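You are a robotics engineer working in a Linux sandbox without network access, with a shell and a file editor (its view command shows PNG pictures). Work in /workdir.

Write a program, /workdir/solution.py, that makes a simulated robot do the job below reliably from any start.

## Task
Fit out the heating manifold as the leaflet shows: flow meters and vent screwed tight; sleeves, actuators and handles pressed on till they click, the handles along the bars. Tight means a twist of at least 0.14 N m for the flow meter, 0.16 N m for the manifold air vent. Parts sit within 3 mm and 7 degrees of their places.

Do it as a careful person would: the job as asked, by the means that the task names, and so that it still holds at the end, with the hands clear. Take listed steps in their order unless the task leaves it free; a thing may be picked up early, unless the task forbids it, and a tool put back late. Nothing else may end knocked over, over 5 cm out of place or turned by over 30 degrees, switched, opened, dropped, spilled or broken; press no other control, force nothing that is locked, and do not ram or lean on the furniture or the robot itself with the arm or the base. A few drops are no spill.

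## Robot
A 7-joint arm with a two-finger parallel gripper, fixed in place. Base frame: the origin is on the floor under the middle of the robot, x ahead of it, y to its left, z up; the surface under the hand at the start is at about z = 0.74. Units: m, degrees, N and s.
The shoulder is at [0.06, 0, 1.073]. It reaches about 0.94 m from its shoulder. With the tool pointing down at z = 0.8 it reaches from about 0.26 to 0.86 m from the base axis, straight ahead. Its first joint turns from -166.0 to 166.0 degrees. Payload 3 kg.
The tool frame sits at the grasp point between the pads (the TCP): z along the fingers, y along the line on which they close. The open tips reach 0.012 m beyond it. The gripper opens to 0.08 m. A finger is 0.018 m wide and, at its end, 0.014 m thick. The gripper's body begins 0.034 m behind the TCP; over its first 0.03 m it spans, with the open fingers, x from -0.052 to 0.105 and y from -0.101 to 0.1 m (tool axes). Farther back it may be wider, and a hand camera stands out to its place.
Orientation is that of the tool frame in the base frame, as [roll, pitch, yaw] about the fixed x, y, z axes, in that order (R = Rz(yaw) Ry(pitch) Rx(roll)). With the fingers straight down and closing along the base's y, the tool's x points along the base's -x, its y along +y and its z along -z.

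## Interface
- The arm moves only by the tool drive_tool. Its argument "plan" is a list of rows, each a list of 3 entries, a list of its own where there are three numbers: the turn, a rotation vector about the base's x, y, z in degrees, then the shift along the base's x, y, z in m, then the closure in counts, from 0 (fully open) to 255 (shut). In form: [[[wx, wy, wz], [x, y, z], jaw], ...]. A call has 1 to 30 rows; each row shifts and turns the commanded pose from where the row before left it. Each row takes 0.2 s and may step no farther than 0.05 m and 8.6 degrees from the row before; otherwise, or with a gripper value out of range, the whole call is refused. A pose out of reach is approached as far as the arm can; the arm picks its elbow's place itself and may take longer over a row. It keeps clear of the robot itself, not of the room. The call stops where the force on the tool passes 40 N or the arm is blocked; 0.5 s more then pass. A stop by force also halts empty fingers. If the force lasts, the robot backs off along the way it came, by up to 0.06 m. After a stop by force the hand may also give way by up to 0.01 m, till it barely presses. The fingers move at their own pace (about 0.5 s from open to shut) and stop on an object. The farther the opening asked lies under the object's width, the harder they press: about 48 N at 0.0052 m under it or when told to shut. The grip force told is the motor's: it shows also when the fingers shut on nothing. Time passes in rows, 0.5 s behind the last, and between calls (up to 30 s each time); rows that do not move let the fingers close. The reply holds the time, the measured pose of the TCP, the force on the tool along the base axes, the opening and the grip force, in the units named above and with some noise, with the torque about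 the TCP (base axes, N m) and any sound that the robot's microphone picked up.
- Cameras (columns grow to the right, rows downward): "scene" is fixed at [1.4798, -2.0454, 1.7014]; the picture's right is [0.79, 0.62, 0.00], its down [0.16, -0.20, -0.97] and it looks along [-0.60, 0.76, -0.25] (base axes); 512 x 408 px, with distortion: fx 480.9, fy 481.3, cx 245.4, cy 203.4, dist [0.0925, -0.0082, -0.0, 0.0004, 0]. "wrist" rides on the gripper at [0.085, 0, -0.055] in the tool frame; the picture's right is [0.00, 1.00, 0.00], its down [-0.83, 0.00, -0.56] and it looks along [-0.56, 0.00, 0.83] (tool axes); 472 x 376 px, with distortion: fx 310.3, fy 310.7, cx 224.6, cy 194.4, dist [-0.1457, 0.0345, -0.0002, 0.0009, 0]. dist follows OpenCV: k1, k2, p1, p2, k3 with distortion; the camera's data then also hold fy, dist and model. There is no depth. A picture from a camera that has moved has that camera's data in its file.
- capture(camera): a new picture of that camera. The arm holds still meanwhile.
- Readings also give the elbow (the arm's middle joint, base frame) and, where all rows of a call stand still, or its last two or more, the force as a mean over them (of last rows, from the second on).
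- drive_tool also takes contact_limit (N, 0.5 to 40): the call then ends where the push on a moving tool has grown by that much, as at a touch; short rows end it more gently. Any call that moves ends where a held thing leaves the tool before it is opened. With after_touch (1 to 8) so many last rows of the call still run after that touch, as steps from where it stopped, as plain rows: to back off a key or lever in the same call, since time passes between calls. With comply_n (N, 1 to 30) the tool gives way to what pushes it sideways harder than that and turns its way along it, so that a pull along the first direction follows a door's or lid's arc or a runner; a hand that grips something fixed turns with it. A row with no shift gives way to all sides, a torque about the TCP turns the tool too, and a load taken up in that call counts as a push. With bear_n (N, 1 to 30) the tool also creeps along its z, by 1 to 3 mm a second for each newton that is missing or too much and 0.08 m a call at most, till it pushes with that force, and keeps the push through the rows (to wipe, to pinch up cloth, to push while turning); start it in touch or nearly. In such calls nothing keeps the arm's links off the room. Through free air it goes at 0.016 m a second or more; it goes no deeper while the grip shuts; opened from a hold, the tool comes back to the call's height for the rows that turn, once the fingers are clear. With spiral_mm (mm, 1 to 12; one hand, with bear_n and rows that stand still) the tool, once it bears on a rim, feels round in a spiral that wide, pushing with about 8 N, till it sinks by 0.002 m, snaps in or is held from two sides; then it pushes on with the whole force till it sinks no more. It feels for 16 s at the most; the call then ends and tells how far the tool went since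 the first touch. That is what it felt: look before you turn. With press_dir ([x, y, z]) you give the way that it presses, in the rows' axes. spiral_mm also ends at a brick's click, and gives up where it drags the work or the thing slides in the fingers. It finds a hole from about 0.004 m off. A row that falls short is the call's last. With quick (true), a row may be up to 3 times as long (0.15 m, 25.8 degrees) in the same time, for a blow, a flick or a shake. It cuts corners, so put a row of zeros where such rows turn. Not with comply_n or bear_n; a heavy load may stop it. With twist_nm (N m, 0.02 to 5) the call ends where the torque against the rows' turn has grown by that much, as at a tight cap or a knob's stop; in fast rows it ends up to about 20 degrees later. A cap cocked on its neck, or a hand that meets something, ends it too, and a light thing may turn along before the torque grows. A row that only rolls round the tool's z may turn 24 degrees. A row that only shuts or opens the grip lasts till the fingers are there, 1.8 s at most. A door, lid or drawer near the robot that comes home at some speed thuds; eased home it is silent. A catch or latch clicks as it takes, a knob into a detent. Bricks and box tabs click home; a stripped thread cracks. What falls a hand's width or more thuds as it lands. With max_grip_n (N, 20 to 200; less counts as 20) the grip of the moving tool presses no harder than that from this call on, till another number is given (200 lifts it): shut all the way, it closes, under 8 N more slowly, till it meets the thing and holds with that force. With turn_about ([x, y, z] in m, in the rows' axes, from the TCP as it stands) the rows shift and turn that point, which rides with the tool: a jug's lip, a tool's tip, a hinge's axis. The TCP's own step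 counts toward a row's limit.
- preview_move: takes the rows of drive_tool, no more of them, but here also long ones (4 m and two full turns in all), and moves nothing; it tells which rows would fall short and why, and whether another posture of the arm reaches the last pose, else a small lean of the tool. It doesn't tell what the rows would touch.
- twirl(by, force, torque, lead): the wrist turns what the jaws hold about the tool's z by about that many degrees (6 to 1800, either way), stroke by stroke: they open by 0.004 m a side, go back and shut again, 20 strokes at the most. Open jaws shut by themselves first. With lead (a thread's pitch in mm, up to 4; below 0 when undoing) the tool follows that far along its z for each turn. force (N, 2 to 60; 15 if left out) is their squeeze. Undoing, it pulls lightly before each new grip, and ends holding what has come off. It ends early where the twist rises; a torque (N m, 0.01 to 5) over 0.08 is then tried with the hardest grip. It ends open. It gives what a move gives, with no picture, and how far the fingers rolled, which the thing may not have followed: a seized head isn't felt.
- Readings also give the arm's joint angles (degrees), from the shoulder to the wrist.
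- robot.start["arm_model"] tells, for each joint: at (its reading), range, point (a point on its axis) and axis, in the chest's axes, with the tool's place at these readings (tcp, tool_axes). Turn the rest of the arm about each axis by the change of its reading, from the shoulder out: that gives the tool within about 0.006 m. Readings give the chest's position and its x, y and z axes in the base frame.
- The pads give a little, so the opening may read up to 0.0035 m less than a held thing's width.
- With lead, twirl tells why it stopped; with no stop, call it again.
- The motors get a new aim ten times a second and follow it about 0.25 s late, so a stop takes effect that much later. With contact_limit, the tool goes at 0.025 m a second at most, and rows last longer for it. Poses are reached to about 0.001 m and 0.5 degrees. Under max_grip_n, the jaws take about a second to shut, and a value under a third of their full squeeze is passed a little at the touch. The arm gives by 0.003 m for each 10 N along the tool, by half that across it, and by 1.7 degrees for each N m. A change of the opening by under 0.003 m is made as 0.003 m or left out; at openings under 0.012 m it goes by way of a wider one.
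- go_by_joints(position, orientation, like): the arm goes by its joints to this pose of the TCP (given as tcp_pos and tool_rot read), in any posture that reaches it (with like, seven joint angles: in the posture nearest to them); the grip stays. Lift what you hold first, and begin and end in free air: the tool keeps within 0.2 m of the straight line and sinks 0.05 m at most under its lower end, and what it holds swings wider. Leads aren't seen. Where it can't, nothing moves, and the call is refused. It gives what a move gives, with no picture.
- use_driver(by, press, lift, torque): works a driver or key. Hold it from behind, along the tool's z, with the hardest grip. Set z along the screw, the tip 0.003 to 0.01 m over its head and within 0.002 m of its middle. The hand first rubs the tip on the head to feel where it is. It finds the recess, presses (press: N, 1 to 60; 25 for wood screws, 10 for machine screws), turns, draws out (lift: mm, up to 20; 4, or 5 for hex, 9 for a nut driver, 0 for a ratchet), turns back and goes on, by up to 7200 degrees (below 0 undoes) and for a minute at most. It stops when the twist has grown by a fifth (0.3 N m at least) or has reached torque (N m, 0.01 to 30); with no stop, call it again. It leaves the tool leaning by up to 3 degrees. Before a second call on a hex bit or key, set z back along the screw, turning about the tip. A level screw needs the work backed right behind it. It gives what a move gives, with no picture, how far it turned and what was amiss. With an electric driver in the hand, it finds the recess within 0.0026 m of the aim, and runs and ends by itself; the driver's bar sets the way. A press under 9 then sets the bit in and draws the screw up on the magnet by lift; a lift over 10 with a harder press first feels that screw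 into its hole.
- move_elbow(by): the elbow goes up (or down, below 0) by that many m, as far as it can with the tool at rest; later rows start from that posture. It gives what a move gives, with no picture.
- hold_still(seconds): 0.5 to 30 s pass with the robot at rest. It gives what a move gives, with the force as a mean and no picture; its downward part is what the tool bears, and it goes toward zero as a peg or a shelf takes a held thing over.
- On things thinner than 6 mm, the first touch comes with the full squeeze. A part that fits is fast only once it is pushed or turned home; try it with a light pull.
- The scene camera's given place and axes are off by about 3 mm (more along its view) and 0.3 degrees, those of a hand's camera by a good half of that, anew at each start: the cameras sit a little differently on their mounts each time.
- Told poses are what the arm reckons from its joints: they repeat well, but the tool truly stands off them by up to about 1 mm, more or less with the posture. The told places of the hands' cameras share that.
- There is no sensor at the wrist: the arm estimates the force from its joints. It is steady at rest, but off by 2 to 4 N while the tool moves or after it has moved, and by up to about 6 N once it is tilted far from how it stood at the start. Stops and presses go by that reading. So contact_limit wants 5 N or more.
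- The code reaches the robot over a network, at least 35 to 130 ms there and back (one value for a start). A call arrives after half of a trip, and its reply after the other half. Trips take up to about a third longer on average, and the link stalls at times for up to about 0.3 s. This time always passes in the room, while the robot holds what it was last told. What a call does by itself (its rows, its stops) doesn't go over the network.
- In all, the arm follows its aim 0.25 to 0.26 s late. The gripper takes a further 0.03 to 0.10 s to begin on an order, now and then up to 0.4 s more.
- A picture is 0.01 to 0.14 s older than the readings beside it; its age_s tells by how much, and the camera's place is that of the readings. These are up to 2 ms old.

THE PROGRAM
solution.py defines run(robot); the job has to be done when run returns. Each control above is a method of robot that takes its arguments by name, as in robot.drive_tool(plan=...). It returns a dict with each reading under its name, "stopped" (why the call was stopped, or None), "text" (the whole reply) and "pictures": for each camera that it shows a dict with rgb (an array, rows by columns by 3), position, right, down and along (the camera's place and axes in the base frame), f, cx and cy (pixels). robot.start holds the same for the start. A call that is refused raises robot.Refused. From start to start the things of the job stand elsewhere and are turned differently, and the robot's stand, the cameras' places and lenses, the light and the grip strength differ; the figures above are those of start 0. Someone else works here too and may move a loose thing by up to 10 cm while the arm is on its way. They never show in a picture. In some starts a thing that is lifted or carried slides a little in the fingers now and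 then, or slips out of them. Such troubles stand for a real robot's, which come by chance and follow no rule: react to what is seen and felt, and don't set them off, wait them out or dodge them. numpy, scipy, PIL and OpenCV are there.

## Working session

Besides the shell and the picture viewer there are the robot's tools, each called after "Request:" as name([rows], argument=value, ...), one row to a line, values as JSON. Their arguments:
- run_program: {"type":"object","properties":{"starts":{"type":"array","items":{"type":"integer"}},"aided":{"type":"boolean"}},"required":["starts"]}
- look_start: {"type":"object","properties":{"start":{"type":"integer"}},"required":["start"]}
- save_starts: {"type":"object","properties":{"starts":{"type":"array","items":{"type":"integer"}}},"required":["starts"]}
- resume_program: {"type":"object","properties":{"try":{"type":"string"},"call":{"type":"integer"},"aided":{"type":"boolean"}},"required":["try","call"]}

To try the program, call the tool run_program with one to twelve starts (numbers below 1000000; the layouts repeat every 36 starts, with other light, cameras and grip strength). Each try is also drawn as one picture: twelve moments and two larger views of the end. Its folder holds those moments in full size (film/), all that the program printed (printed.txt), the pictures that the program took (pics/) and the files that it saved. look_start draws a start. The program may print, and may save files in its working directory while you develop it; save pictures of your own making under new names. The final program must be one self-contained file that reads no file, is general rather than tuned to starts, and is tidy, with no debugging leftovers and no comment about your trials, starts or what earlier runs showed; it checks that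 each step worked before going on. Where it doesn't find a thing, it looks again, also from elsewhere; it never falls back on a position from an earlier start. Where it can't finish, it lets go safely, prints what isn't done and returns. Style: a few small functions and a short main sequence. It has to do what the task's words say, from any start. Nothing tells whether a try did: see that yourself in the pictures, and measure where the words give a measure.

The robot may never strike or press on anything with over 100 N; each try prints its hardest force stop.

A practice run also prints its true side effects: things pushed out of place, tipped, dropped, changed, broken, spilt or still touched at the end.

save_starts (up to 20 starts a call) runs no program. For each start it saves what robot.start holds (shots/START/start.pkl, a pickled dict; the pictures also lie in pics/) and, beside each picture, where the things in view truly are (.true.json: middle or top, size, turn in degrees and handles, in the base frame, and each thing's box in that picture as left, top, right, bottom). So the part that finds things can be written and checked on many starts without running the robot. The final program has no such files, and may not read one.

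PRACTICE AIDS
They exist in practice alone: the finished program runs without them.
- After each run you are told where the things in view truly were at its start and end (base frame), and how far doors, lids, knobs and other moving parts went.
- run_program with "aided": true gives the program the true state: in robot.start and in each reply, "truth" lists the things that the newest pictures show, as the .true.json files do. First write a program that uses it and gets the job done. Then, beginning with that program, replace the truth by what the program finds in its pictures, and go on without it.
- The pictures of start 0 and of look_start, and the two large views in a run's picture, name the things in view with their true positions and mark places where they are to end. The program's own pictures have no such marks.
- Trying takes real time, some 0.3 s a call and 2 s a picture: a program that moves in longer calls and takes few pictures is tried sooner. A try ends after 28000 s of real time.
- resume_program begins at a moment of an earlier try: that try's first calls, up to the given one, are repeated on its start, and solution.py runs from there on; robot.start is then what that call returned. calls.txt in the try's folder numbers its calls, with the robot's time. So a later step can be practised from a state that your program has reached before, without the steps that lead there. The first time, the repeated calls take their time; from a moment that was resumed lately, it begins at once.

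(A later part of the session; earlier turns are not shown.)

View /tmp/a.png

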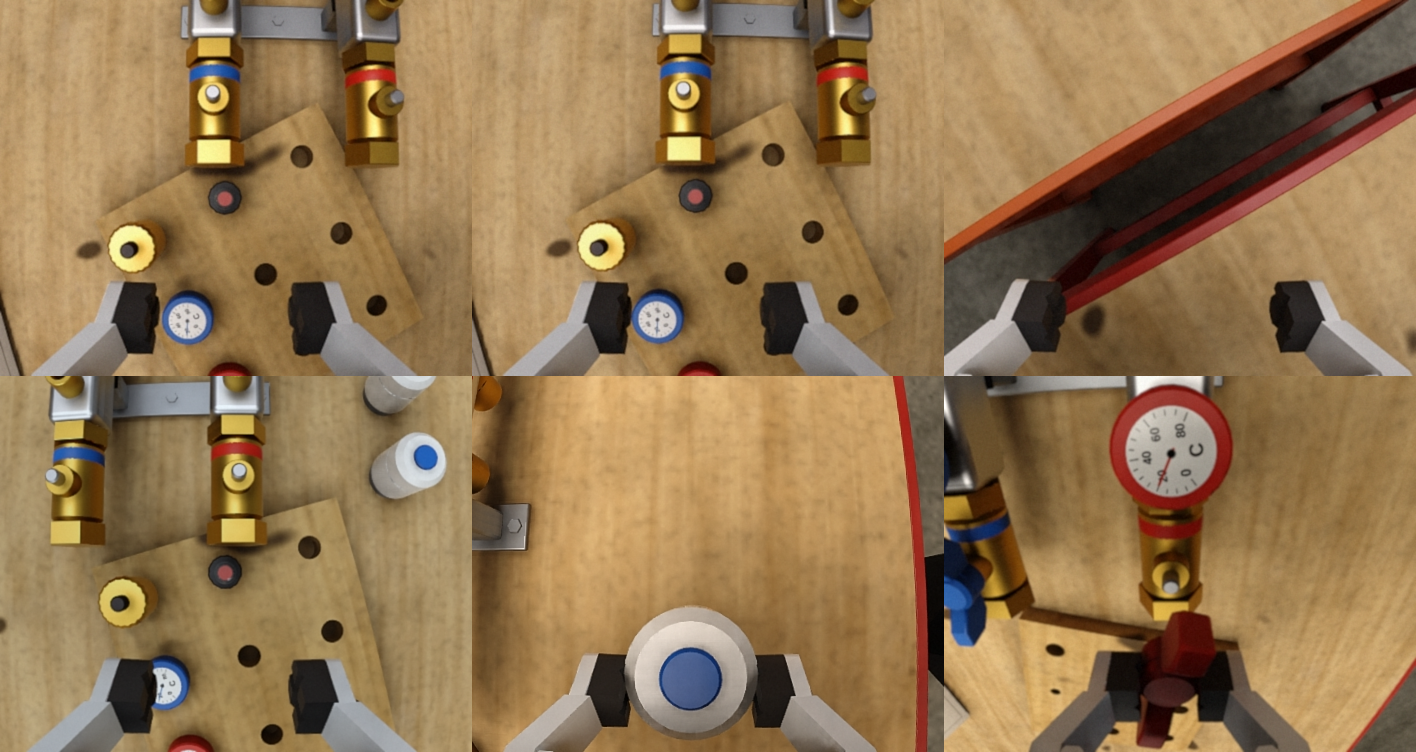

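```bash
cd /workdir && wc -l src/*.py && cat src/a_head.py src/b_shapes.py
```

```text
  104 src/a_head.py
  204 src/b_shapes.py
  238 src/c_vision.py
  179 src/d_plan.py
  104 src/e_arm.py
  196 src/f_bench.py
  252 src/g_job.py
   56 src/z_dev.py
 1333 total
"""Fit out the heating manifold as its leaflet shows, guided by the wrist camera.

Lengths are in mm and angles in degrees; a pose is a 4 x 4 matrix in the base frame.
"""
from dataclasses import dataclass
from functools import lru_cache
from itertools import product

import cv2
import numpy as np
from numpy.linalg import inv, norm
from scipy.ndimage import maximum_filter1d
from scipy.optimize import least_squares
from scipy.spatial import ConvexHull
from scipy.spatial.transform import Rotation

BENCH = 740
SHOULDER = np.array([60, 0, 1073])


class Mishap(Exception):
    """A step did not work out."""


# ---------------------------------------------------------------- poses

def shift(x=0.0, y=0.0, z=0.0):
    pose = np.eye(4)
    pose[:3, 3] = x, y, z
    return pose


def turn(x=0.0, y=0.0, z=0.0):
    pose = np.eye(4)
    pose[:3, :3] = cv2.Rodrigues(np.radians([float(x), y, z]))[0]
    return pose


def nudge(six):
    return shift(*six[:3]) @ turn(*six[3:])


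def apply(pose, points):
    return np.asarray(points, float) @ pose[:3, :3].T + pose[:3, 3]


def place_of(pose):
    return pose[:3, 3].copy()


def heading(vector):
    return np.degrees(np.arctan2(vector[1], vector[0]))


def yaw_of(pose):
    return heading((pose[1, 1], -pose[0, 1]))


def lean_of(pose):
    return np.degrees(np.arccos(np.clip(pose[2, 2], -1, 1)))


def apart(a, b):
    return norm(a[:2, 3] - b[:2, 3])


def wrap(angle, period=360):
    return (angle + period / 2) % period - period / 2


def unit(vectors):
    return vectors / (norm(vectors, axis=-1, keepdims=True) + 1e-9)


def stance(place, yaw, tilt=0.0):
    """A tool pose with level jaws: the camera looks towards yaw, and tilt swings the fingers that way."""
    return shift(*place) @ turn(z=yaw) @ turn(y=180 - tilt)


def tilt_of(tool):
    fingers = (turn(z=-yaw_of(tool)) @ tool)[:3, 2]
    return heading((-fingers[2], fingers[0]))


def bearing(tool):
    return heading(place_of(tool) - SHOULDER)


def twist_of(tool):
    """How far the wrist is turned from the middle of its range."""
    return wrap(yaw_of(tool) - bearing(tool) - 45)


def between(start, goal, step=45):
    """Poses along a straight line, with the wrist turning the way round that its range allows."""
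    swing = twist_of(goal) - twist_of(start) + wrap(bearing(goal) - bearing(start))
    dip, way = tilt_of(goal) - tilt_of(start), place_of(goal) - place_of(start)
    count = int(max(norm(way) / step, np.hypot(swing, dip) / 7.5)) + 1
    return [stance(place_of(start) + way * share, yaw_of(start) + swing * share, tilt_of(start) + dip * share)
            for share in np.arange(1, count) / count] + [goal]


def raised(tool, level):
    return shift(z=max(level - tool[2, 3], 0)) @ tool


# ---------------------------------------------------------------- shapes

class Solid:
    """A convex piece of a thing, with points along its edges."""

    def __init__(self, colour, corners):
        self.colour, self.corners = colour, np.asarray(corners, float)
        hull = ConvexHull(self.corners)
        self.planes = np.unique(hull.equations.round(5), axis=0)
        edges = []
        for face, side in product(range(len(hull.simplices)), range(3)):
            other = hull.neighbors[face, side]
            normals = hull.equations[[face, other], :3]
            if other > face and normals[0] @ normals[1] < 0.9999:
                a, b = self.corners[np.delete(hull.simplices[face], side)]
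                count = max(1, round(norm(b - a) / 2))
                edges += [[a + (b - a) * (k + 0.5) / count, unit(b - a), *normals] for k in range(count)]
        self.edges = np.array(edges)

    def outside(self, points):
        """How far each point lies beyond each face."""
        return points @ self.planes[:, :3].T + self.planes[:, 3]

    def hides(self, points, eye, margin):
        rate = (eye - points) @ self.planes[:, :3].T + 1e-9
        reach = (margin - self.outside(points)) / rate
        return np.where(rate < 0, reach, 0).max(axis=1) < np.where(rate > 0, reach, 1).min(axis=1)

    def skin(self, step=5):
        """Points spread over the surface."""
        spans = zip(self.corners.min(axis=0), self.corners.max(axis=0))
        grid = np.array(list(product(*[np.linspace(a, b, int((b - a) / step) + 2) for a, b in spans])))
        depth = self.outside(grid).max(axis=1)
        return np.r_[grid[(depth < 0.01) & (depth > 1 - step)], self.edges[::2, 0], self.corners]


def lathe(colour, *rings, at=np.eye(4), sides=32):
    """The solid spanned by rings, each (radius, height)."""
    angle = np.arange(sides) * 2 * np.pi / sides
    return Solid(colour, apply(at, [[r * np.cos(a), r * np.sin(a), z] for r, z in rings for a in angle]))


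def loft(colour, *levels):
    """The solid spanned by rectangles, each (x range, y range, z)."""
    return Solid(colour, [(x, y, z) for xs, ys, z in levels for x in xs for y in ys])


def corners_of(solids, pose):
    return apply(pose, np.concatenate([solid.corners for solid in solids]))


def outline(solids, eye):
    """Points and directions of the creases and contours that show from the eye."""
    solids = [solid for solid in solids if solid.colour != 'clear']
    edges = np.concatenate([solid.edges for solid in solids])
    facing = np.einsum('nij,nj->ni', edges[:, 2:], eye - edges[:, 0]) > 0
    crease = (edges[:, 2] * edges[:, 3]).sum(axis=1) < 0.88
    edges = edges[(facing[:, 0] != facing[:, 1]) | (crease & facing[:, 0])]
    for solid in solids:
        edges = edges[~solid.hides(edges[:, 0], eye, -0.15)]
    return edges[:, 0], edges[:, 1]


@lru_cache
def fingers(opening):
    """The fingers in the tool's frame."""
    def span(side, inner, outer):
        return side * (opening / 2 + inner), side * (opening / 2 + outer)
    return [loft('plain', *[((-half, half), span(side, inner, outer), z) for half, inner, outer, z in levels])
            for side in (-1, 1)
            for levels in ([(9, 0, 14, 12), (9.5, 0, 15.5, -8)], [(9.5, 3, 16, -7), (11, 6, 29, -34)])]


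PALM = [loft('plain', ((-17, 17), (-101, 101), -33), ((-26, 26), (-104, 104), -60), ((-33, 33), (-104, 104), -100)),
        loft('plain', ((-53, 0), (-25, 25), -44), ((-53, 0), (-25, 25), -100)),
        loft('plain', ((72, 98), (-15, 15), -47), ((66, 107), (-15, 15), -58), ((66, 107), (-15, 15), -90)),
        loft('plain', ((0, 70), (-15, 15), -66), ((0, 70), (-15, 15), -100)),
        lathe('plain', (50, -100), (55, -260), sides=12)]
DRUM = lathe('plain', (57, -58), (57, 130), at=turn(x=-90), sides=12)
FOREARM = Solid('plain', np.r_[DRUM.corners, lathe('plain', (57, -260), (57, -259), sides=12).corners]).skin(12)


@dataclass(eq=False)
class Kind:
    """A sort of part; its origin is on its axis, at the face that it sits on."""
    name: str
    solids: list
    width: float    # between the pads
    waist: tuple    # the stretch of its axis that is so wide
    grip: float     # the best height to hold it at
    leans: tuple    # the angles from upright at which it can rest on the bench
    level: float    # height of its seat over the bench
    entry: float    # how far above its seat it meets the fitting
    period: int = 0         # a turn that leaves it looking the same, 0 if it is round
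    torque: float = 0.0     # the least N m that count as screwed tight
    clicks: bool = False

    def __post_init__(self):
        self.corners = corners_of(self.solids, np.eye(4))
        self.head = [solid for solid in self.solids if solid.corners[:, 2].max() > 0.5]
        self.middle = np.array([0, 0, (self.corners[:, 2].min() + self.corners[:, 2].max()) / 2])

    def grounding(self, pose):
        """The shift that brings a part so posed to rest on the origin."""
        return shift(*-apply(pose, self.middle)[:2], -apply(pose, self.corners)[:, 2].min())


@dataclass(eq=False)
class Part:
    kind: Kind
    pose: np.ndarray
    handy: bool = False     # known to stay within easy reach

    @property
    def middle(self):
        return apply(self.pose, self.kind.middle)

    def distance(self, point):
        """How far the point lies outside the part, seen from above."""
        plan = cv2.convexHull(np.float32(apply(self.pose, self.kind.corners)[:, :2]))
        return -cv2.pointPolygonTest(plan, (float(point[0]), float(point[1])), True)

    def settled(self):
        """The part as it comes to rest on the bench when it is let go."""
        lean = min(self.kind.leans, key=lambda lean: abs(lean - lean_of(self.pose)))
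        attitude = turn(z=heading(self.pose[:, 2]) + 90 if lean % 180 else heading(self.pose[:, 0])) @ turn(x=lean)
        return Part(self.kind, shift(*self.middle[:2], BENCH) @ self.kind.grounding(attitude) @ attitude)


def peg(length, *seals):
    return [lathe('brass', (7, -length), (7.9, 1 - length), (7.9, 0))] + [
        lathe('brass', (8.1, z - 0.8), (8.1, z + 0.8)) for z in seals]


def thermometer(colour):
    solids = [lathe('plain', (3.6, -15.6), (3.6, 0)), lathe(colour, (19.5, 0), (19.5, 11), (18.3, 13.3)),
              lathe('white', (14.2, 13.2), (14.2, 13.4))]
    return Kind(f'{colour} thermometer', solids, 38.5, (0, 12), 15, (0, 43, 90, 180), 92, 15)


def handle(colour):
    wing = [(6, 0), (19.3, 0), (27.9, 8.2), (27.9, 21.5), (18, 21.5), (6, 12.2)]
    solids = [Solid(colour, [(side * x, y, z) for x, z in wing for y in (-4.5, 4.5)]) for side in (-1, 1)]
    solids.append(lathe(colour, (9.7, 0), (9.7, 13.3), (8.3, 16)))
    return Kind(f'{colour} handle', solids, 19.4, (7, 16), 15, (0, 90, 180), 84, 8, period=180, clicks=True)


INSERT = Kind('valve insert', peg(15.2, -4.2, -10.2) + [
    lathe('brass', (11.7, 0), (11.7, 11.5), at=turn(z=30), sides=6), lathe('brass', (4.5, 11.5), (4.5, 16.7)),
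    lathe('plain', (1.8, 16.7), (1.8, 21), sides=16)], 20, (0, 12), 15, (0, 90), 92, 15, period=60)
METER = Kind('flow meter', peg(12, -4) + [
    lathe('black', (12.2, 0), (12.2, 13.3)), lathe('clear', (7, 13.3), (7, 50)),
    lathe('plain', (4.3, 39.5), (4.3, 42.5))], 14, (28, 50), 29, (0, 99), 92, 12, torque=0.14)
VENT = Kind('air vent', peg(12.2, -4.2) + [
    lathe('plain', (10.8, 0), (10.8, 6.8)), lathe('brass', (12.2, 6.8), (16, 10.7), (16, 34.5)),
    lathe('brass', (16.9, 34.5), (16.9, 42.2), (14, 43.7)), lathe('black', (4.7, 43.7), (4.7, 52.7))],
    33, (11, 42), 30, (0, 88), 92, 12, torque=0.16)
SLEEVE = Kind('sleeve', [
    lathe('plain', (14.2, -0.1), (14.2, 0.1)), lathe('red', (16.7, 0), (16.7, 29.7)),
    lathe('black', (7.4, 29.6), (7.4, 29.8))], 33, (0, 30), 32, (0, 90, 180), 80, 35, clicks=True)
ACTUATOR = Kind('actuator', [
    lathe('white', (15, -0.1), (15, 0.1)), lathe('white', (18, 0), (18, 10.2)),
    lathe('white', (20.5, 10.2), (20.5, 48.3)), lathe('white', (20.5, 48.3), (16.5, 52.5)),
    lathe('blue', (9, 52.5), (9, 54))], 40.5, (10, 48), 35, (0, 90, 180), 80, 24, clicks=True)
DIALS = {colour: thermometer(colour) for colour in ('red', 'blue')}
HANDLES = {colour: handle(colour) for colour in ('red', 'blue')}

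# The board's frame lies on its top, at its middle hole.
BOARD = [loft('wood', ((-100, 100), (-100, 100), -18), ((-100, 100), (-100, 100), 0))]
HOLE = [lathe('black', (8, -0.2), (8, 0))]
HOLES = [(kind, shift(x, y)) for (y, x), kind in zip(product((-68, 0, 68), repeat=2),
                                                     [INSERT] * 3 + [METER] * 3 + [*DIALS.values(), VENT])]

# The manifold's frame lies on the bench under its middle; x runs from the valves to the vent.
FLOW, RETURN = -52, 52
PORTS, POCKET, STEM, END = (55, 0, -55), -112, -175, 113


def bar(y, colour):
    """One bar's body, and the fittings on it whose edges can be measured."""
    along = shift(0, y, 60) @ turn(y=90)
    body = [loft('white', ((-131, 131), (y - 16, y + 16), 44), ((-131, 131), (y - 16, y + 16), 76)),
            lathe('brass', (17, -213), (17, -131), at=along, sides=12),
            lathe('brass', (19.5, -213), (19.5, -200), at=along, sides=12),
            lathe(colour, (17.2, -161), (17.2, -153), at=along, sides=12),
            lathe('brass', (10, 76), (10, 82), at=shift(END, y), sides=12)]
    fittings = [lathe('brass', (8.8, 74), (8.8, 83.8), at=shift(STEM, y)),
                lathe('white', (4, 83.8), (4, 92), at=shift(STEM, y), sides=20)]
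    fittings += [lathe('brass', (16.3, 76), (16.3, 79.3), at=shift(x, y)) for x in PORTS]
    for x, outer, inner in [(POCKET, 8.8, 5.8)] + [(x, 12.8, 9.6) for x in PORTS + (END,) * (y == FLOW)]:
        fittings += [lathe('brass', (outer, 76), (outer, 92), at=shift(x, y)),
                     lathe('plain', (inner, 91.9), (inner, 92.1), at=shift(x, y))]
    return body, fittings


BODY, FITTINGS = (sum(pieces, []) for pieces in zip(bar(FLOW, 'red'), bar(RETURN, 'blue')))

# The leaflet's steps in their order: what goes where on the manifold.
LEAFLET = ([(INSERT, x, RETURN) for x in PORTS] + [(METER, x, FLOW) for x in PORTS] + [(VENT, END, FLOW)]
           + [(SLEEVE, x, FLOW) for x in PORTS] + [(ACTUATOR, x, RETURN) for x in PORTS]
           + [(DIALS['blue'], POCKET, RETURN), (DIALS['red'], POCKET, FLOW)]
           + [(HANDLES['blue'], STEM, RETURN), (HANDLES['red'], STEM, FLOW)])
```

```bash
cd /workdir && cat src/c_vision.py
```

```text
# ---------------------------------------------------------------- seeing

def ramp(value, low, high):
    return np.clip((value - low) / (high - low), 0, 1)


def sample(image, pixels):
    pixels = np.clip(pixels, -9, 9999).astype(np.float32)
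    return cv2.remap(image, pixels[..., 0], pixels[..., 1], cv2.INTER_LINEAR)


def wood_tone(picture):
    """The bench's colour in an overview, which stands for the light and the camera's cast."""
    tone = np.log(picture['rgb'].reshape(-1, 3) + 8.0)
    yellow = tone[:, 0] - tone[:, 2]
    return np.median(tone[(yellow > 0.25) & (yellow < 1.1) & (tone[:, 1] > np.median(tone[:, 1]))], axis=0)


def colours_of(picture, wood):
    """How much each pixel looks like each colour, from 0 to 1."""
    red, green, blue = np.moveaxis(np.log(cv2.GaussianBlur(picture['rgb'], (3, 3), 0.6) + 8.0) - wood, 2, 0)
    warm, yellow, light = red - green, green - blue, np.maximum(np.maximum(red, green), blue)
    brassy = yellow - 1.6 * np.clip(warm, -0.2, 0.15)
    return {'red': ramp(warm - 0.7 * yellow, 0.35, 0.7) * ramp(light, -2.4, -1.9),
            'blue': ramp(-warm - yellow, 0.85, 1.2) * ramp(light, -2.0, -1.5),
            'brass': ramp(brassy, 0.1, 0.28) * ramp(yellow - warm, -0.15, 0) * ramp(light, -1.9, -1.4),
            'white': ramp(-warm - yellow, 0.2, 0.4) * ramp(-warm - yellow, 1.2, 0.85) * ramp(light, -1.2, -0.7),
            'black': ramp(light, -0.7, -1.2)}


class View:
    """A wrist picture with its camera; things are the (solids, pose) known to be there."""

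    def __init__(self, picture, mount, wood, things):
        self.lens, self.things = picture, things
        self.told = np.eye(4)
        self.told[:3] = np.transpose([picture['right'], picture['down'], picture['along'], picture['position'] * 1000])
        self.pose = self.told @ nudge(mount)
        self.tone = np.log(picture['rgb'] + np.float32(14))
        self.slopes = [cv2.Sobel(cv2.GaussianBlur(self.tone, (0, 0), 0.8), -1, k, 1 - k) / 4 for k in (1, 0)]
        self.colours = {name: np.float32(image) for name, image in colours_of(picture, wood).items()}

    @property
    def eye(self):
        return place_of(self.pose)

    def project(self, points, camera=None):
        local = apply(inv(self.pose if camera is None else camera), points)
        flat = np.clip(local[..., :2] / np.maximum(local[..., 2:], 1), -2, 2)
        x, y, square = flat[..., 0], flat[..., 1], (flat ** 2).sum(axis=-1)
        lens = self.lens
        k1, k2, p1, p2, k3 = lens['dist']
        bend = 1 + square * (k1 + square * (k2 + square * k3))
        return np.stack([lens['cx'] + lens['f'] * (x * bend + 2 * p1 * x * y + p2 * (square + 2 * x * x)),
                         lens['cy'] + lens['fy'] * (y * bend + 2 * p2 * x * y + p1 * (square + 2 * y * y))], axis=-1)

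    def unexplained(self):
        """The colours, with those of the known things blanked out."""
        free = np.ones(self.tone.shape[:2], np.float32)
        for solids, pose in self.things:
            for solid in solids * (solids is not BOARD):
                cv2.fillConvexPoly(free, cv2.convexHull(np.int32(self.project(apply(pose, solid.corners)))), 0)
        return {name: image * cv2.erode(free, np.ones((5, 5))) for name, image in self.colours.items()}

    def cast(self, points, z):
        """Where the lines of sight through the points meet the level z."""
        return self.eye[:2] + (points[:, :2] - self.eye[:2]) * (z - self.eye[2]) / (points[:, 2:] - self.eye[2])

    def edges(self, solids, pose):
        """The points of a thing's outline that should be in sight, and the way across it in the picture."""
        points, tangents = outline(solids, apply(inv(pose), self.eye))
        pixels = self.project(apply(pose, points))
        along = unit(self.project(apply(pose, points + 0.2 * tangents)) - pixels)
        shown = np.flatnonzero((pixels > 6).all(axis=1) & (pixels < np.array(self.tone.shape[1::-1]) - 7).all(axis=1))
        for others, at in self.things:
            if others is solids and apart(at, pose) < 15:
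                continue
            for solid in others:
                shown = shown[~solid.hides(apply(inv(at) @ pose, points[shown]), apply(inv(at), self.eye), 0.7)]
        if len(shown) < 12:
            raise Mishap('out of sight')
        return points[shown], along[shown, ::-1] * [1, -1]


def pattern(view, things, centre, level, cell):
    """Weights for each colour, on a plan at that level round the centre, that match the look of the things."""
    pieces = []
    for solid, pose in sorted([(solid, pose) for solids, pose in things for solid in solids if solid.colour != 'clear'],
                              key=lambda piece: -norm(apply(piece[1], piece[0].corners.mean(axis=0)) - view.eye)):
        pieces.append((solid.colour.replace('white', 'plain'), apply(pose, solid.corners)))
        lit = solid.edges[(solid.edges[:, 2:] @ pose[2, :3]).max(axis=1) > 0.55, 0]
        if solid.colour == 'white':     # white sides take on the bench's colour
            pieces.append(('white', apply(pose, lit)))
    hulls = [(view.cast(corners, level) - centre) / cell for _, corners in pieces]
    half = int(max(np.abs(hull).max() for hull in hulls)) + 6
    labels = np.zeros((2 * half + 1,) * 2, np.uint8)
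    for k, hull in enumerate(hulls):
        cv2.fillConvexPoly(labels, cv2.convexHull(np.int32((hull + half) * 16)), k + 1, shift=4)
    colours = np.array([''] + [colour for colour, _ in pieces])[labels]
    masks = {name: colours == name for name in view.colours if (colours == name).any()}
    halo = (cv2.dilate(labels, np.ones((9, 9))) > 0) & (labels == 0)
    total = sum(np.sqrt(mask.sum()) for mask in masks.values())
    return {name: (mask / mask.sum() - halo / halo.sum()) * np.sqrt(mask.sum()) / total for name, mask in masks.items()}


def scan(view, colours, things, attitudes, centre, span, cell, count=1):
    """The best (score, pose) matches by colour within span of the centre, over the given attitudes."""
    level = np.percentile([z for solids, pose in things for z in corners_of(solids, attitudes[0] @ pose)[:, 2]], 80)
    patterns = [pattern(view, [(solids, shift(*centre[:2]) @ attitude @ pose) for solids, pose in things],
                        centre[:2], level, cell) for attitude in attitudes]
    half = int(span / cell) + max(len(weights) for each in patterns for weights in each.values()) // 2
    x, y = np.meshgrid(*[middle + np.arange(-half, half + 1) * cell for middle in centre[:2]])
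    pixels = view.project(np.dstack([x, y, np.full_like(x, level)]))
    plans = {name: sample(image, pixels) for name, image in colours.items()}
    scores = [sum(cv2.filter2D(plans[name], -1, np.float32(weights)) for name, weights in each.items())
              for each in patterns]
    scores = np.where(np.hypot(x - centre[0], y - centre[1]) > span, -1, scores)
    found = []
    for _ in range(count):
        k, row, column = np.unravel_index(scores.argmax(), scores.shape)
        found.append((scores[k, row, column], shift(x[row, column], y[row, column]) @ attitudes[k]))
        scores[:, np.hypot(x - x[row, column], y - y[row, column]) < 22] = -1
    return found


def contrast(view, solids, poses):
    """For each of these like poses, how much of the thing's outline the picture bears out, from 0 to 1."""
    points, across = view.edges(solids, poses[0])
    every = len(points) // 400 + 1
    pixels = view.project(points[::every] @ np.swapaxes(poses[:, :3, :3], 1, 2) + poses[:, None, :3, 3])
    (u, v), (du, dv) = across[::every].T[..., None], [sample(slope, pixels) for slope in view.slopes]
    strength = np.maximum(norm(du * u + dv * v, axis=2) - 2 * norm(du * v - dv * u, axis=2), 0)
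    return (strength / (strength + 0.12)).mean(axis=1)


def trace(view, solids, pose, reach):
    """The outline's points, the picture's edges found within reach pixels of them, the ways across and the weights."""
    points, across = view.edges(solids, pose)
    pixels, offsets = view.project(apply(pose, points)), np.arange(-reach - 1, reach + 1.01, 0.25)
    lines = pixels[:, None] + offsets[:, None] * across[:, None]
    profiles = sum(sample(view.tone, lines + side * across[:, None, ::-1] * [1, -1]) for side in (-1.5, -0.5, 0.5, 1.5))
    slope, middles = norm(profiles[:, 6:] - profiles[:, :-6], axis=2) / 4, offsets[4:-4]
    peaks = slope[:, 1:-1] * (slope[:, 1:-1] >= np.maximum(slope[:, :-2], slope[:, 2:]))
    best = (peaks * np.exp(-(middles / reach) ** 2)).argmax(axis=1)
    strength = peaks[np.arange(len(points)), best]
    return points, pixels + middles[best, None] * across, across, strength / (strength + 0.15)


def misfit(view, traced, pose, camera=None):
    """The outline's distances from the edges found, in pixels, with far ones made to count for little."""
    points, found, across, weight = traced
    errors = ((view.project(apply(pose, points), camera) - found) * across).sum(axis=1)
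    return weight * np.sign(errors) * np.sqrt(0.5 * np.log1p(errors ** 2 / 0.5))


def budge(pose, six, frame):
    """The pose after a shift along and a turn about the frame's axes."""
    return frame @ nudge(six) @ inv(frame) @ pose


def refine(view, solids, pose, frame, stiffness):
    """Fit a pose to the edges; stiffness holds back each of the six ways to budge it."""
    six = np.zeros(6)
    for reach in (3, 2, 1.5):
        traced = trace(view, solids, budge(pose, six, frame), reach)
        six = least_squares(lambda six: np.r_[misfit(view, traced, budge(pose, six, frame)), six * stiffness],
                            six, method='lm', max_nfev=60).x
    return budge(pose, six, frame)


FLAT = (0.05, 0.05, 50, 50, 50, 0.05)


def locate(view, solids, pose, span, turns=(0,), frame=None, stiffness=FLAT):
    """(contrast, pose) of a thing that may have slid by span and turned in the frame's plane, by default the level."""
    frame = shift(*place_of(pose)) if frame is None else frame
    steps = np.linspace(0, span, int(span * 200 / norm(view.eye - place_of(pose))) + 2)
    offsets = np.array([shift(x, y) for x, y in product(np.r_[steps, -steps[1:]], repeat=2)])
    fits = []
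    for angle in turns:
        poses = frame @ offsets @ turn(z=angle) @ inv(frame) @ pose
        scores = contrast(view, solids, poses) - 0.002 * norm(offsets[:, :2, 3], axis=1)
        fits.append((scores.max(), poses[scores.argmax()]))
    fit = refine(view, solids, max(fits, key=lambda fit: fit[0])[1], frame, stiffness)
    return contrast(view, solids, fit[None])[0], fit


def attitudes_of(kind, lean, level):
    """The poses, over the origin, of a part that rests with this lean on a surface at that level."""
    in_hole = level > BENCH and not lean
    rest = shift(z=level) @ (np.eye(4) if in_hole else kind.grounding(turn(x=lean)) @ turn(x=lean))
    return [turn(z=yaw) @ rest for yaw in range(0, 360 if lean % 180 else kind.period or 1, 15)]


def match(view, kind, attitudes, place, span, swing=180):
    """(score, part): how well the colours and edges near the place bear out a part in about such an attitude."""
    thing = [(kind.head if lean_of(attitudes[0]) < 20 else kind.solids, np.eye(4))]
    part = Part(kind, scan(view, view.colours, thing, attitudes, place, span, 1.5)[0][1])
    swing = swing if 20 < lean_of(part.pose) < 160 else kind.period / 2
    turns = np.arange(-swing, swing + 1, 7.5)
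    try:
        edges, part.pose = locate(view, kind.solids, part.pose, 4, turns, shift(*part.middle))
    except Mishap:
        return 0, part
    colour = scan(view, view.colours, thing, [shift(*-part.middle[:2]) @ part.pose], part.middle, 1.5, 1.5)[0][0]
    part.scores = colour, edges  #DEV
    return min(colour + 2 * edges, 4.5 * colour), part


def calibrate(views, pose):
    """Fit the manifold's pose and the camera's true seat on the hand to close views from several sides."""
    fits = [locate(view, FITTINGS, pose, 8, (-1, 0, 1), stiffness=(0.05, 0.05, 0.5, 9, 9, 0.05)) for view in views]
    note('calibration', [round(float(fit[0]), 2) for fit in fits])  #DEV
    traces = [(view, trace(view, FITTINGS, fit, 1.5)) for view, (score, fit) in zip(views, fits) if score > 0.35]
    if len(traces) < 3:
        raise Mishap('the ports do not show clearly')
    stiffness = np.array([1, 1, 1, 10, 10, 10, 0.05, 0.05, 50, 500, 500, 0.05])

    def errors(guess):
        return np.concatenate([stiffness * guess] + [
            misfit(view, traced, pose @ nudge(guess[6:]), view.told @ nudge(guess[:6])) for view, traced in traces])

    pose = max(fits, key=lambda fit: fit[0])[1]
    pose = shift(*pose[:2, 3], BENCH) @ turn(z=yaw_of(pose))
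    guess = least_squares(errors, np.zeros(12), method='lm').x
    return pose @ nudge(guess[6:]), guess[:6]


def find_leaflet(view, manifold):
    """The leaning leaflet behind the board, as a wedge in the manifold's frame."""
    x, y = np.meshgrid(np.arange(-560, 0, 4.0), np.arange(100, 400, 4.0))
    points = np.dstack([x, y, 0 * x])
    paper = np.uint8(sample(view.unexplained()['white'], view.project(apply(manifold, points))) > 0.4)
    paper = cv2.morphologyEx(paper, cv2.MORPH_CLOSE, np.ones((5, 5)))
    foot = points[cv2.morphologyEx(paper, cv2.MORPH_OPEN, np.ones((13, 13))) > 0]
    return [Solid('plain', np.r_[foot - (0, 10, 0), foot + (0, 160, 270)])] if len(foot) else []
```

```bash
cd /workdir && cat src/d_plan.py src/e_arm.py
```

```text
# ---------------------------------------------------------------- planning

UPPER_ARM, LOWER_ARM, HAND = (82.5, 316), (-82.5, 384), (88, 207)       # across and along each link
MARGINS = {9: 0, 5: 12, 2: 40}      # room left round the hand, and what it costs to have so little
TILTS = (0, -10, -20, -30, -35, -40, -45, -50, -55, 10, 20, 30)
SPOTS = sorted(product(range(-150, 151, 75), (-185, -250)), key=lambda spot: abs(spot[0]) / 4 - spot[1])
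DETOUR, SKEWED = 300, 1500      # the costs of putting a part down on the way, and of a hold that is askew
RIGHTING = 5                    # the cost of each degree by which a part is left leaning


def posture(tool):
    """(joint angles, the wrist's pose) with the elbow at its highest, or None if the tool is out of reach."""
    spin, fingers = np.radians(np.arange(-110, 111)), tool[:3, 2]
    side = np.cross((0, 0, 1), place_of(tool) - SHOULDER)
    side = unit(side - fingers * (side @ fingers))
    hinges = np.outer(np.cos(spin), side) + np.outer(np.sin(spin), np.cross(fingers, side))
    wrists = apply(tool, (0, 0, -HAND[1])) + HAND[0] * np.cross(hinges, fingers) - SHOULDER
    reach, swing = norm(wrists, axis=1), np.arctan2(wrists[:, 1], wrists[:, 0])

    def slope(link, other, way):
        corner = (norm(link) ** 2 + reach ** 2 - norm(other) ** 2) / (2 * norm(link) * reach)
        return np.arccos(wrists[:, 2] / reach) + way * np.arccos(np.clip(corner, -1, 1)) - np.arctan2(*link)

    upper, lower = slope(UPPER_ARM, LOWER_ARM, -1), slope(LOWER_ARM, UPPER_ARM, 1)
    forearms = np.c_[np.sin(lower) * np.cos(swing), np.sin(lower) * np.sin(swing), np.cos(lower)]
    skew = np.abs((forearms * hinges).sum(axis=1))
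    k = np.argmin(skew + 0.004 * np.abs(spin))
    wrist = np.eye(4)
    wrist[:3] = np.transpose([np.cross(hinges[k], forearms[k]), hinges[k], forearms[k], wrists[k] + SHOULDER])
    swing, upper, lower = np.degrees([swing[k], upper[k], lower[k]])
    roll, hand = inv(turn(z=swing) @ turn(y=lower)) @ wrist, inv(wrist) @ tool
    bend, twist = heading(hand[2::-2, 2]), wrap(heading(hand[1, 1::-1]) + 45)
    if skew[k] < 0.02 and 260 < reach[k] < 714 and -25 < bend < 165 and abs(twist) < 150 and abs(twist_of(tool)) < 150:
        return np.array([swing, upper, 0, lower - upper, heading(roll[:, 0]), bend, twist - 45]), wrist
    return None


@lru_cache
def hand_points(opening):
    return np.concatenate([solid.skin() for solid in fingers(opening) + PALM])


class Terrain:
    """How high things stand, on a plan of the bench with a cell for each mm."""

    def __init__(self, things, manifold):
        self.corner, self.along = np.round(place_of(manifold)[:2]) - 700, yaw_of(manifold)
        heights = np.full((1400, 1400), BENCH, np.float32)
        for solid, pose in [(solid, pose) for solids, pose in things for solid in solids]:
            cells = self.cells(apply(pose, solid.corners))
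            box = tuple(slice(low, high + 1) for low, high in zip(cells.min(axis=0), cells.max(axis=0)))
            planes = solid.planes @ inv(pose)
            rise = np.where(np.abs(planes[:, 2]) < 1e-4, 1e-4, planes[:, 2])
            levels = -((np.moveaxis(np.mgrid[box], 0, 2) + self.corner) @ planes[:, :2].T + planes[:, 3]) / rise
            top, bottom = levels[..., rise > 0].min(axis=2), levels[..., rise < 0].max(axis=2)
            heights[box] = np.maximum(heights[box], np.where(top >= bottom, top, 0))
        self.heights = {margin: cv2.dilate(heights, cv2.getStructuringElement(cv2.MORPH_ELLIPSE, (2 * margin + 1,) * 2))
                        for margin in MARGINS}
        patch = [(x, y, 3) for x, y in product(range(-36, 37, 9), repeat=2)]
        self.spots = [manifold @ shift(*spot) for spot in SPOTS if self.under(manifold @ shift(*spot), patch, 9)]

    def cells(self, points):
        return np.clip(np.round(points[:, :2] - self.corner).astype(int), 0, 1399)

    def under(self, pose, points, margin):
        """Whether everything stays under these points; a few of them are tried first."""
        return all((self.heights[margin][tuple(self.cells(some).T)] + 1.4 < some[:, 2]).all()
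                   for some in (apply(pose, points[::every]) for every in (41, 1)))

    def cost(self, tool, width):
        """(cost, opening) of coming straight down to this pose round a thing that wide; infinite without room."""
        for margin, cost in MARGINS.items():
            opening = min(round(width + 5 + 1.5 * margin), 80)
            if self.under(tool, hand_points(opening), margin):
                reached = posture(tool)
                if not reached or not self.under(reached[1], FOREARM, 9):
                    break
                stretch = max(norm(place_of(reached[1]) - SHOULDER) - 690, 0)
                return cost + abs(twist_of(tool)) / 20 + abs(reached[0][4]) / 10 + stretch, opening
        return np.inf, 80

    def cheapest(self, ways, onward=lambda tool, width: 0):
        """(cost, tool pose, opening) of the best of these ways, each (cost, tool pose, width), given in rising order."""
        best = np.inf, None, 80
        for cost, tool, width in ways:
            if cost >= best[0]:
                break
            extra, opening = self.cost(tool, width)
            if cost + extra < best[0] and cost + extra + onward(tool, width) < best[0]:
                best = cost + extra + onward(tool, width), tool, opening
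        return best

    def route(self, start, goal, held):
        """Poses that carry a held part to the goal, no higher than what stands in the way demands."""
        tops = cv2.dilate(self.heights[9], np.ones((25, 25))) + 22
        poses, levels = [start] + between(start, goal, 25), []
        for tool in poses:
            reached = posture(tool)
            points = np.r_[apply(tool, hand_points(80)), apply(tool @ held.pose, held.kind.corners),
                           apply(reached[1] if reached else tool @ shift(z=-HAND[1]), FOREARM)]
            levels.append(tool[2, 3] + (tops[tuple(self.cells(points).T)] - points[:, 2]).max())
        levels = maximum_filter1d(np.maximum(levels, start[2, 3]), 3)
        levels[-1] = max(levels[-1], goal[2, 3])
        levels = np.minimum(np.maximum.accumulate(levels), np.maximum.accumulate(levels[::-1])[::-1])
        return [shift(z=level - tool[2, 3]) @ tool for tool, level in zip(poses, levels)] + [goal]


def askew(held):
    """Whether the pads meet a part at a slant, so that it may turn between them."""
    return abs(held.pose[1, 2]) > 0.2 or (held.kind.period == 180 and 0.2 < abs(held.pose[1, 0]) < 0.97)


def grasps(terrain, part, tilts=TILTS):
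    """The ways to hold a part between level jaws, the cheapest first."""
    kind, pose, upright = part.kind, part.pose, abs(part.pose[2, 2]) > 0.9
    own, yaws = heading(pose[:, 0 if upright else 2]), {}
    square = {0: 0, 60: 60, 180: 90}[kind.period] if upright else 180     # from one square hold to the next
    for yaw in [*terrain.along + np.arange(0, 360, 10), *own + np.arange(0, 360 * bool(square), 30)]:
        skew = abs(wrap(yaw - own, square)) if square else 0
        if square < 90 or not 1 < skew < 20:
            yaws[yaw] = skew + SKEWED * (square >= 90 and skew > 1)
    offsets = [(0, 0), (0, -4), (0, -8), (0, -12), (4, 0), (-4, 0)]
    ways = [(yaws[yaw] + 60 * bool(tilt) + max(-tilt, 2 * tilt) + 1.5 * abs(rise) + 6 * abs(x) - 2 * z,
             yaw, tilt, rise, x, z)
            for yaw, tilt, rise, (x, z) in product(yaws, tilts, (9, 6, 3, 1, 0, -4, -8, -12, -18), offsets)]
    for cost, yaw, tilt, rise, x, z in sorted(ways):
        tool = stance(apply(pose, (0, 0, kind.grip + rise)), yaw, tilt) @ shift(x, 0, z)
        held = inv(tool) @ pose
        x, _, z = apply(held, [(0, 0, z) for z in range(*kind.waist)]).T
        if np.sum((np.abs(x) < 7.5) & (-7.5 < z) & (z < 10.5)) > 5:
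            _, y, z = apply(held, kind.corners).T
            wide = cost > SKEWED or (kind.period == 180 and abs(held[1, 0]) > 0.7)
            if z.min() > -31 and (np.abs(y).max() < 36 or not wide):
                yield cost, tool, 2 * np.abs(y).max() if wide else kind.width


def places(terrain, held, width, seat, tilt):
    """The ways to put down a part held with the hand so tilted, the cheapest first: on its seat or on the bench."""
    kind, ways, rests = held.kind, [], [(RIGHTING * 90, tilt)]
    if not askew(held):
        slant = heading((stance((0, 0, 0), 0) @ held.pose)[2::-2, 2])
        if seat is not None and abs(slant) < (12 if kind.clicks else 48):
            ways = [(abs(slant), seat @ turn(z=yaw) @ inv(held.pose)) for yaw in range(0, 360, kind.period or 15)]
        rests = [(RIGHTING * lean + 8 * abs(give), wrap(slant - side * lean + give))
                 for lean, side, give in product(kind.leans, (1, -1), (0, 5, -5, 15, -15))
                 if (abs(give) < 9 or lean or kind.clicks) and (lean % 180 or side > 0)]
    for cost, tilt in rests:
        rest = kind.grounding(stance((0, 0, 0), 0, tilt) @ held.pose) @ stance((0, 0, 0), 0, tilt)
        if -56 < tilt < 46 and apply(rest, hand_points(80))[:, 2].min() > 1.4:
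            ways += [(DETOUR + cost + rank, spot @ turn(z=yaw) @ rest)
                     for rank, spot in enumerate(terrain.spots) for yaw in range(0, 360, 30)]
    return sorted([(cost + abs(wrap(yaw_of(tool) - terrain.along, 180)) / 3, tool, width) for cost, tool in ways],
                  key=lambda way: way[0])


def plan(terrain, part, seat):
    """(cost, tool pose, opening) of the grasp that makes for the best move of the part."""
    known = {}

    def onward(tool, width):
        held = Part(part.kind, inv(tool) @ part.pose)
        key = *held.pose[:3, 2:].round(1).ravel(), round(width), askew(held)
        if key not in known:
            known[key] = terrain.cheapest(places(terrain, held, width, seat, tilt_of(tool)))[0]
        return known[key]

    return terrain.cheapest(grasps(terrain, part), onward)


def destination(terrain, held, width, seat, tilt):
    """The tool pose for putting down a held part; if that leaves it lying, then so that the next hold can right it."""
    def onward(tool, _):
        part = Part(held.kind, tool @ held.pose)
        lean = lean_of(part.pose)
        return 100 * (lean > 30 and plan(terrain, part, seat)[0] > DETOUR + RIGHTING * (lean - 16))

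    return terrain.cheapest(places(terrain, held, width, seat, tilt), onward)[1]


# ---------------------------------------------------------------- moving

CRUISE = BENCH + 230
SHUT = 255


class Arm:
    """The robot, spoken to in poses."""

    def __init__(self, robot):
        self.robot, self.reply, self.jaw, self.clicked = robot, robot.start, 0, False
        if 'tcp_pos' not in self.reply: self.call('hold_still', seconds=0.5)  #DEV

    @property
    def pose(self):
        pose = shift(*np.multiply(self.reply['tcp_pos'], 1000))
        pose[:3, :3] = Rotation.from_euler('xyz', self.reply['tool_rot'], degrees=True).as_matrix()
        return pose

    @property
    def opening(self):
        return self.reply['opening'] * 1000

    def off(self, goal):
        """How far the hand is from the goal, its turn counted in."""
        return max(norm(apply(self.pose, point) - apply(goal, point)) for point in ((0, 0, 0), (80, 0, 0), (0, 80, 0)))

    def call(self, control, **arguments):
        """Gives why the call was stopped, if it was."""
        try:
            self.reply = getattr(self.robot, control)(**arguments)
        except self.robot.Refused as refusal:
            return str(refusal)
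        self.clicked |= any(sound in str(self.reply.get('heard')) for sound in ('snap', 'click'))
        return self.reply['stopped']

    def follow(self, poses, **options):
        rows = [[Rotation.from_matrix(b[:3, :3] @ a[:3, :3].T).as_rotvec(degrees=True).tolist(),
                 ((b - a)[:3, 3] / 1000).tolist(), self.jaw] for a, b in zip([self.pose] + poses, poses)]
        for first in range(0, len(rows), 30):
            stopped = self.call('drive_tool', plan=rows[first:first + 30], **options)
            if stopped:
                return stopped
        return None

    def stay(self, rows=1, **options):
        return self.follow([self.pose] * rows, **options)

    def sweep(self, *goals, step=45):
        """Go through free air by straight lines, as far as the joints allow."""
        stopped = self.follow(sum((between(a, b, step) for a, b in zip((self.pose,) + goals, goals)), []))
        if stopped:
            raise Mishap(stopped)

    def move(self, *goals):
        self.sweep(*goals)
        if self.off(goals[-1]) > 4:
            self.sweep(goals[-1])
        if self.off(goals[-1]) > 8:
            raise Mishap('the arm fell short')

    def travel(self, goal):
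        """Go over everything on the bench, and come down in the posture that the plans reckon with."""
        level = max(CRUISE, min(self.pose[2, 3], goal[2, 3]))
        over = raised(goal, level)
        self.sweep(raised(self.pose, level), over)
        reached = posture(over)
        if reached and (self.off(over) > 8 or norm((reached[0] - self.reply['joint angles'])[[2, 4]] * (1, 3)) > 28):
            angles = Rotation.from_matrix(over[:3, :3]).as_euler('xyz', degrees=True).tolist()
            position, like = (place_of(over) / 1000).tolist(), reached[0].tolist()
            self.call('go_by_joints', position=position, orientation=angles, like=like)
        self.move(*[over] * int(self.off(over) > 8), goal)

    def steady(self, goal):
        """Work off what the joints' friction has left of the way."""
        for _ in range(3):
            if apart(self.pose, goal) > 0.5:
                self.follow([goal])

    def feel(self, goal):
        """Go slowly till the first touch; gives how far above the goal that came."""
        self.follow(between(self.pose, goal, 4), contact_limit=7)
        return self.pose[2, 3] - goal[2, 3]

    def spread(self, opening):
        """Ask for this opening from the next move on."""
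        self.jaw = round(SHUT * max(1 - opening / 80, 0))

    def grip(self):
        self.jaw = SHUT
        self.stay(max_grip_n=45)

    def release(self):
        self.spread(self.opening + 11)
        self.stay()

    def withdraw(self, height):
        """Go straight up that far, slowly at first."""
        start = self.pose
        self.sweep(shift(z=20) @ start, step=10)
        if height > 20:
            self.sweep(shift(z=height) @ start)
```

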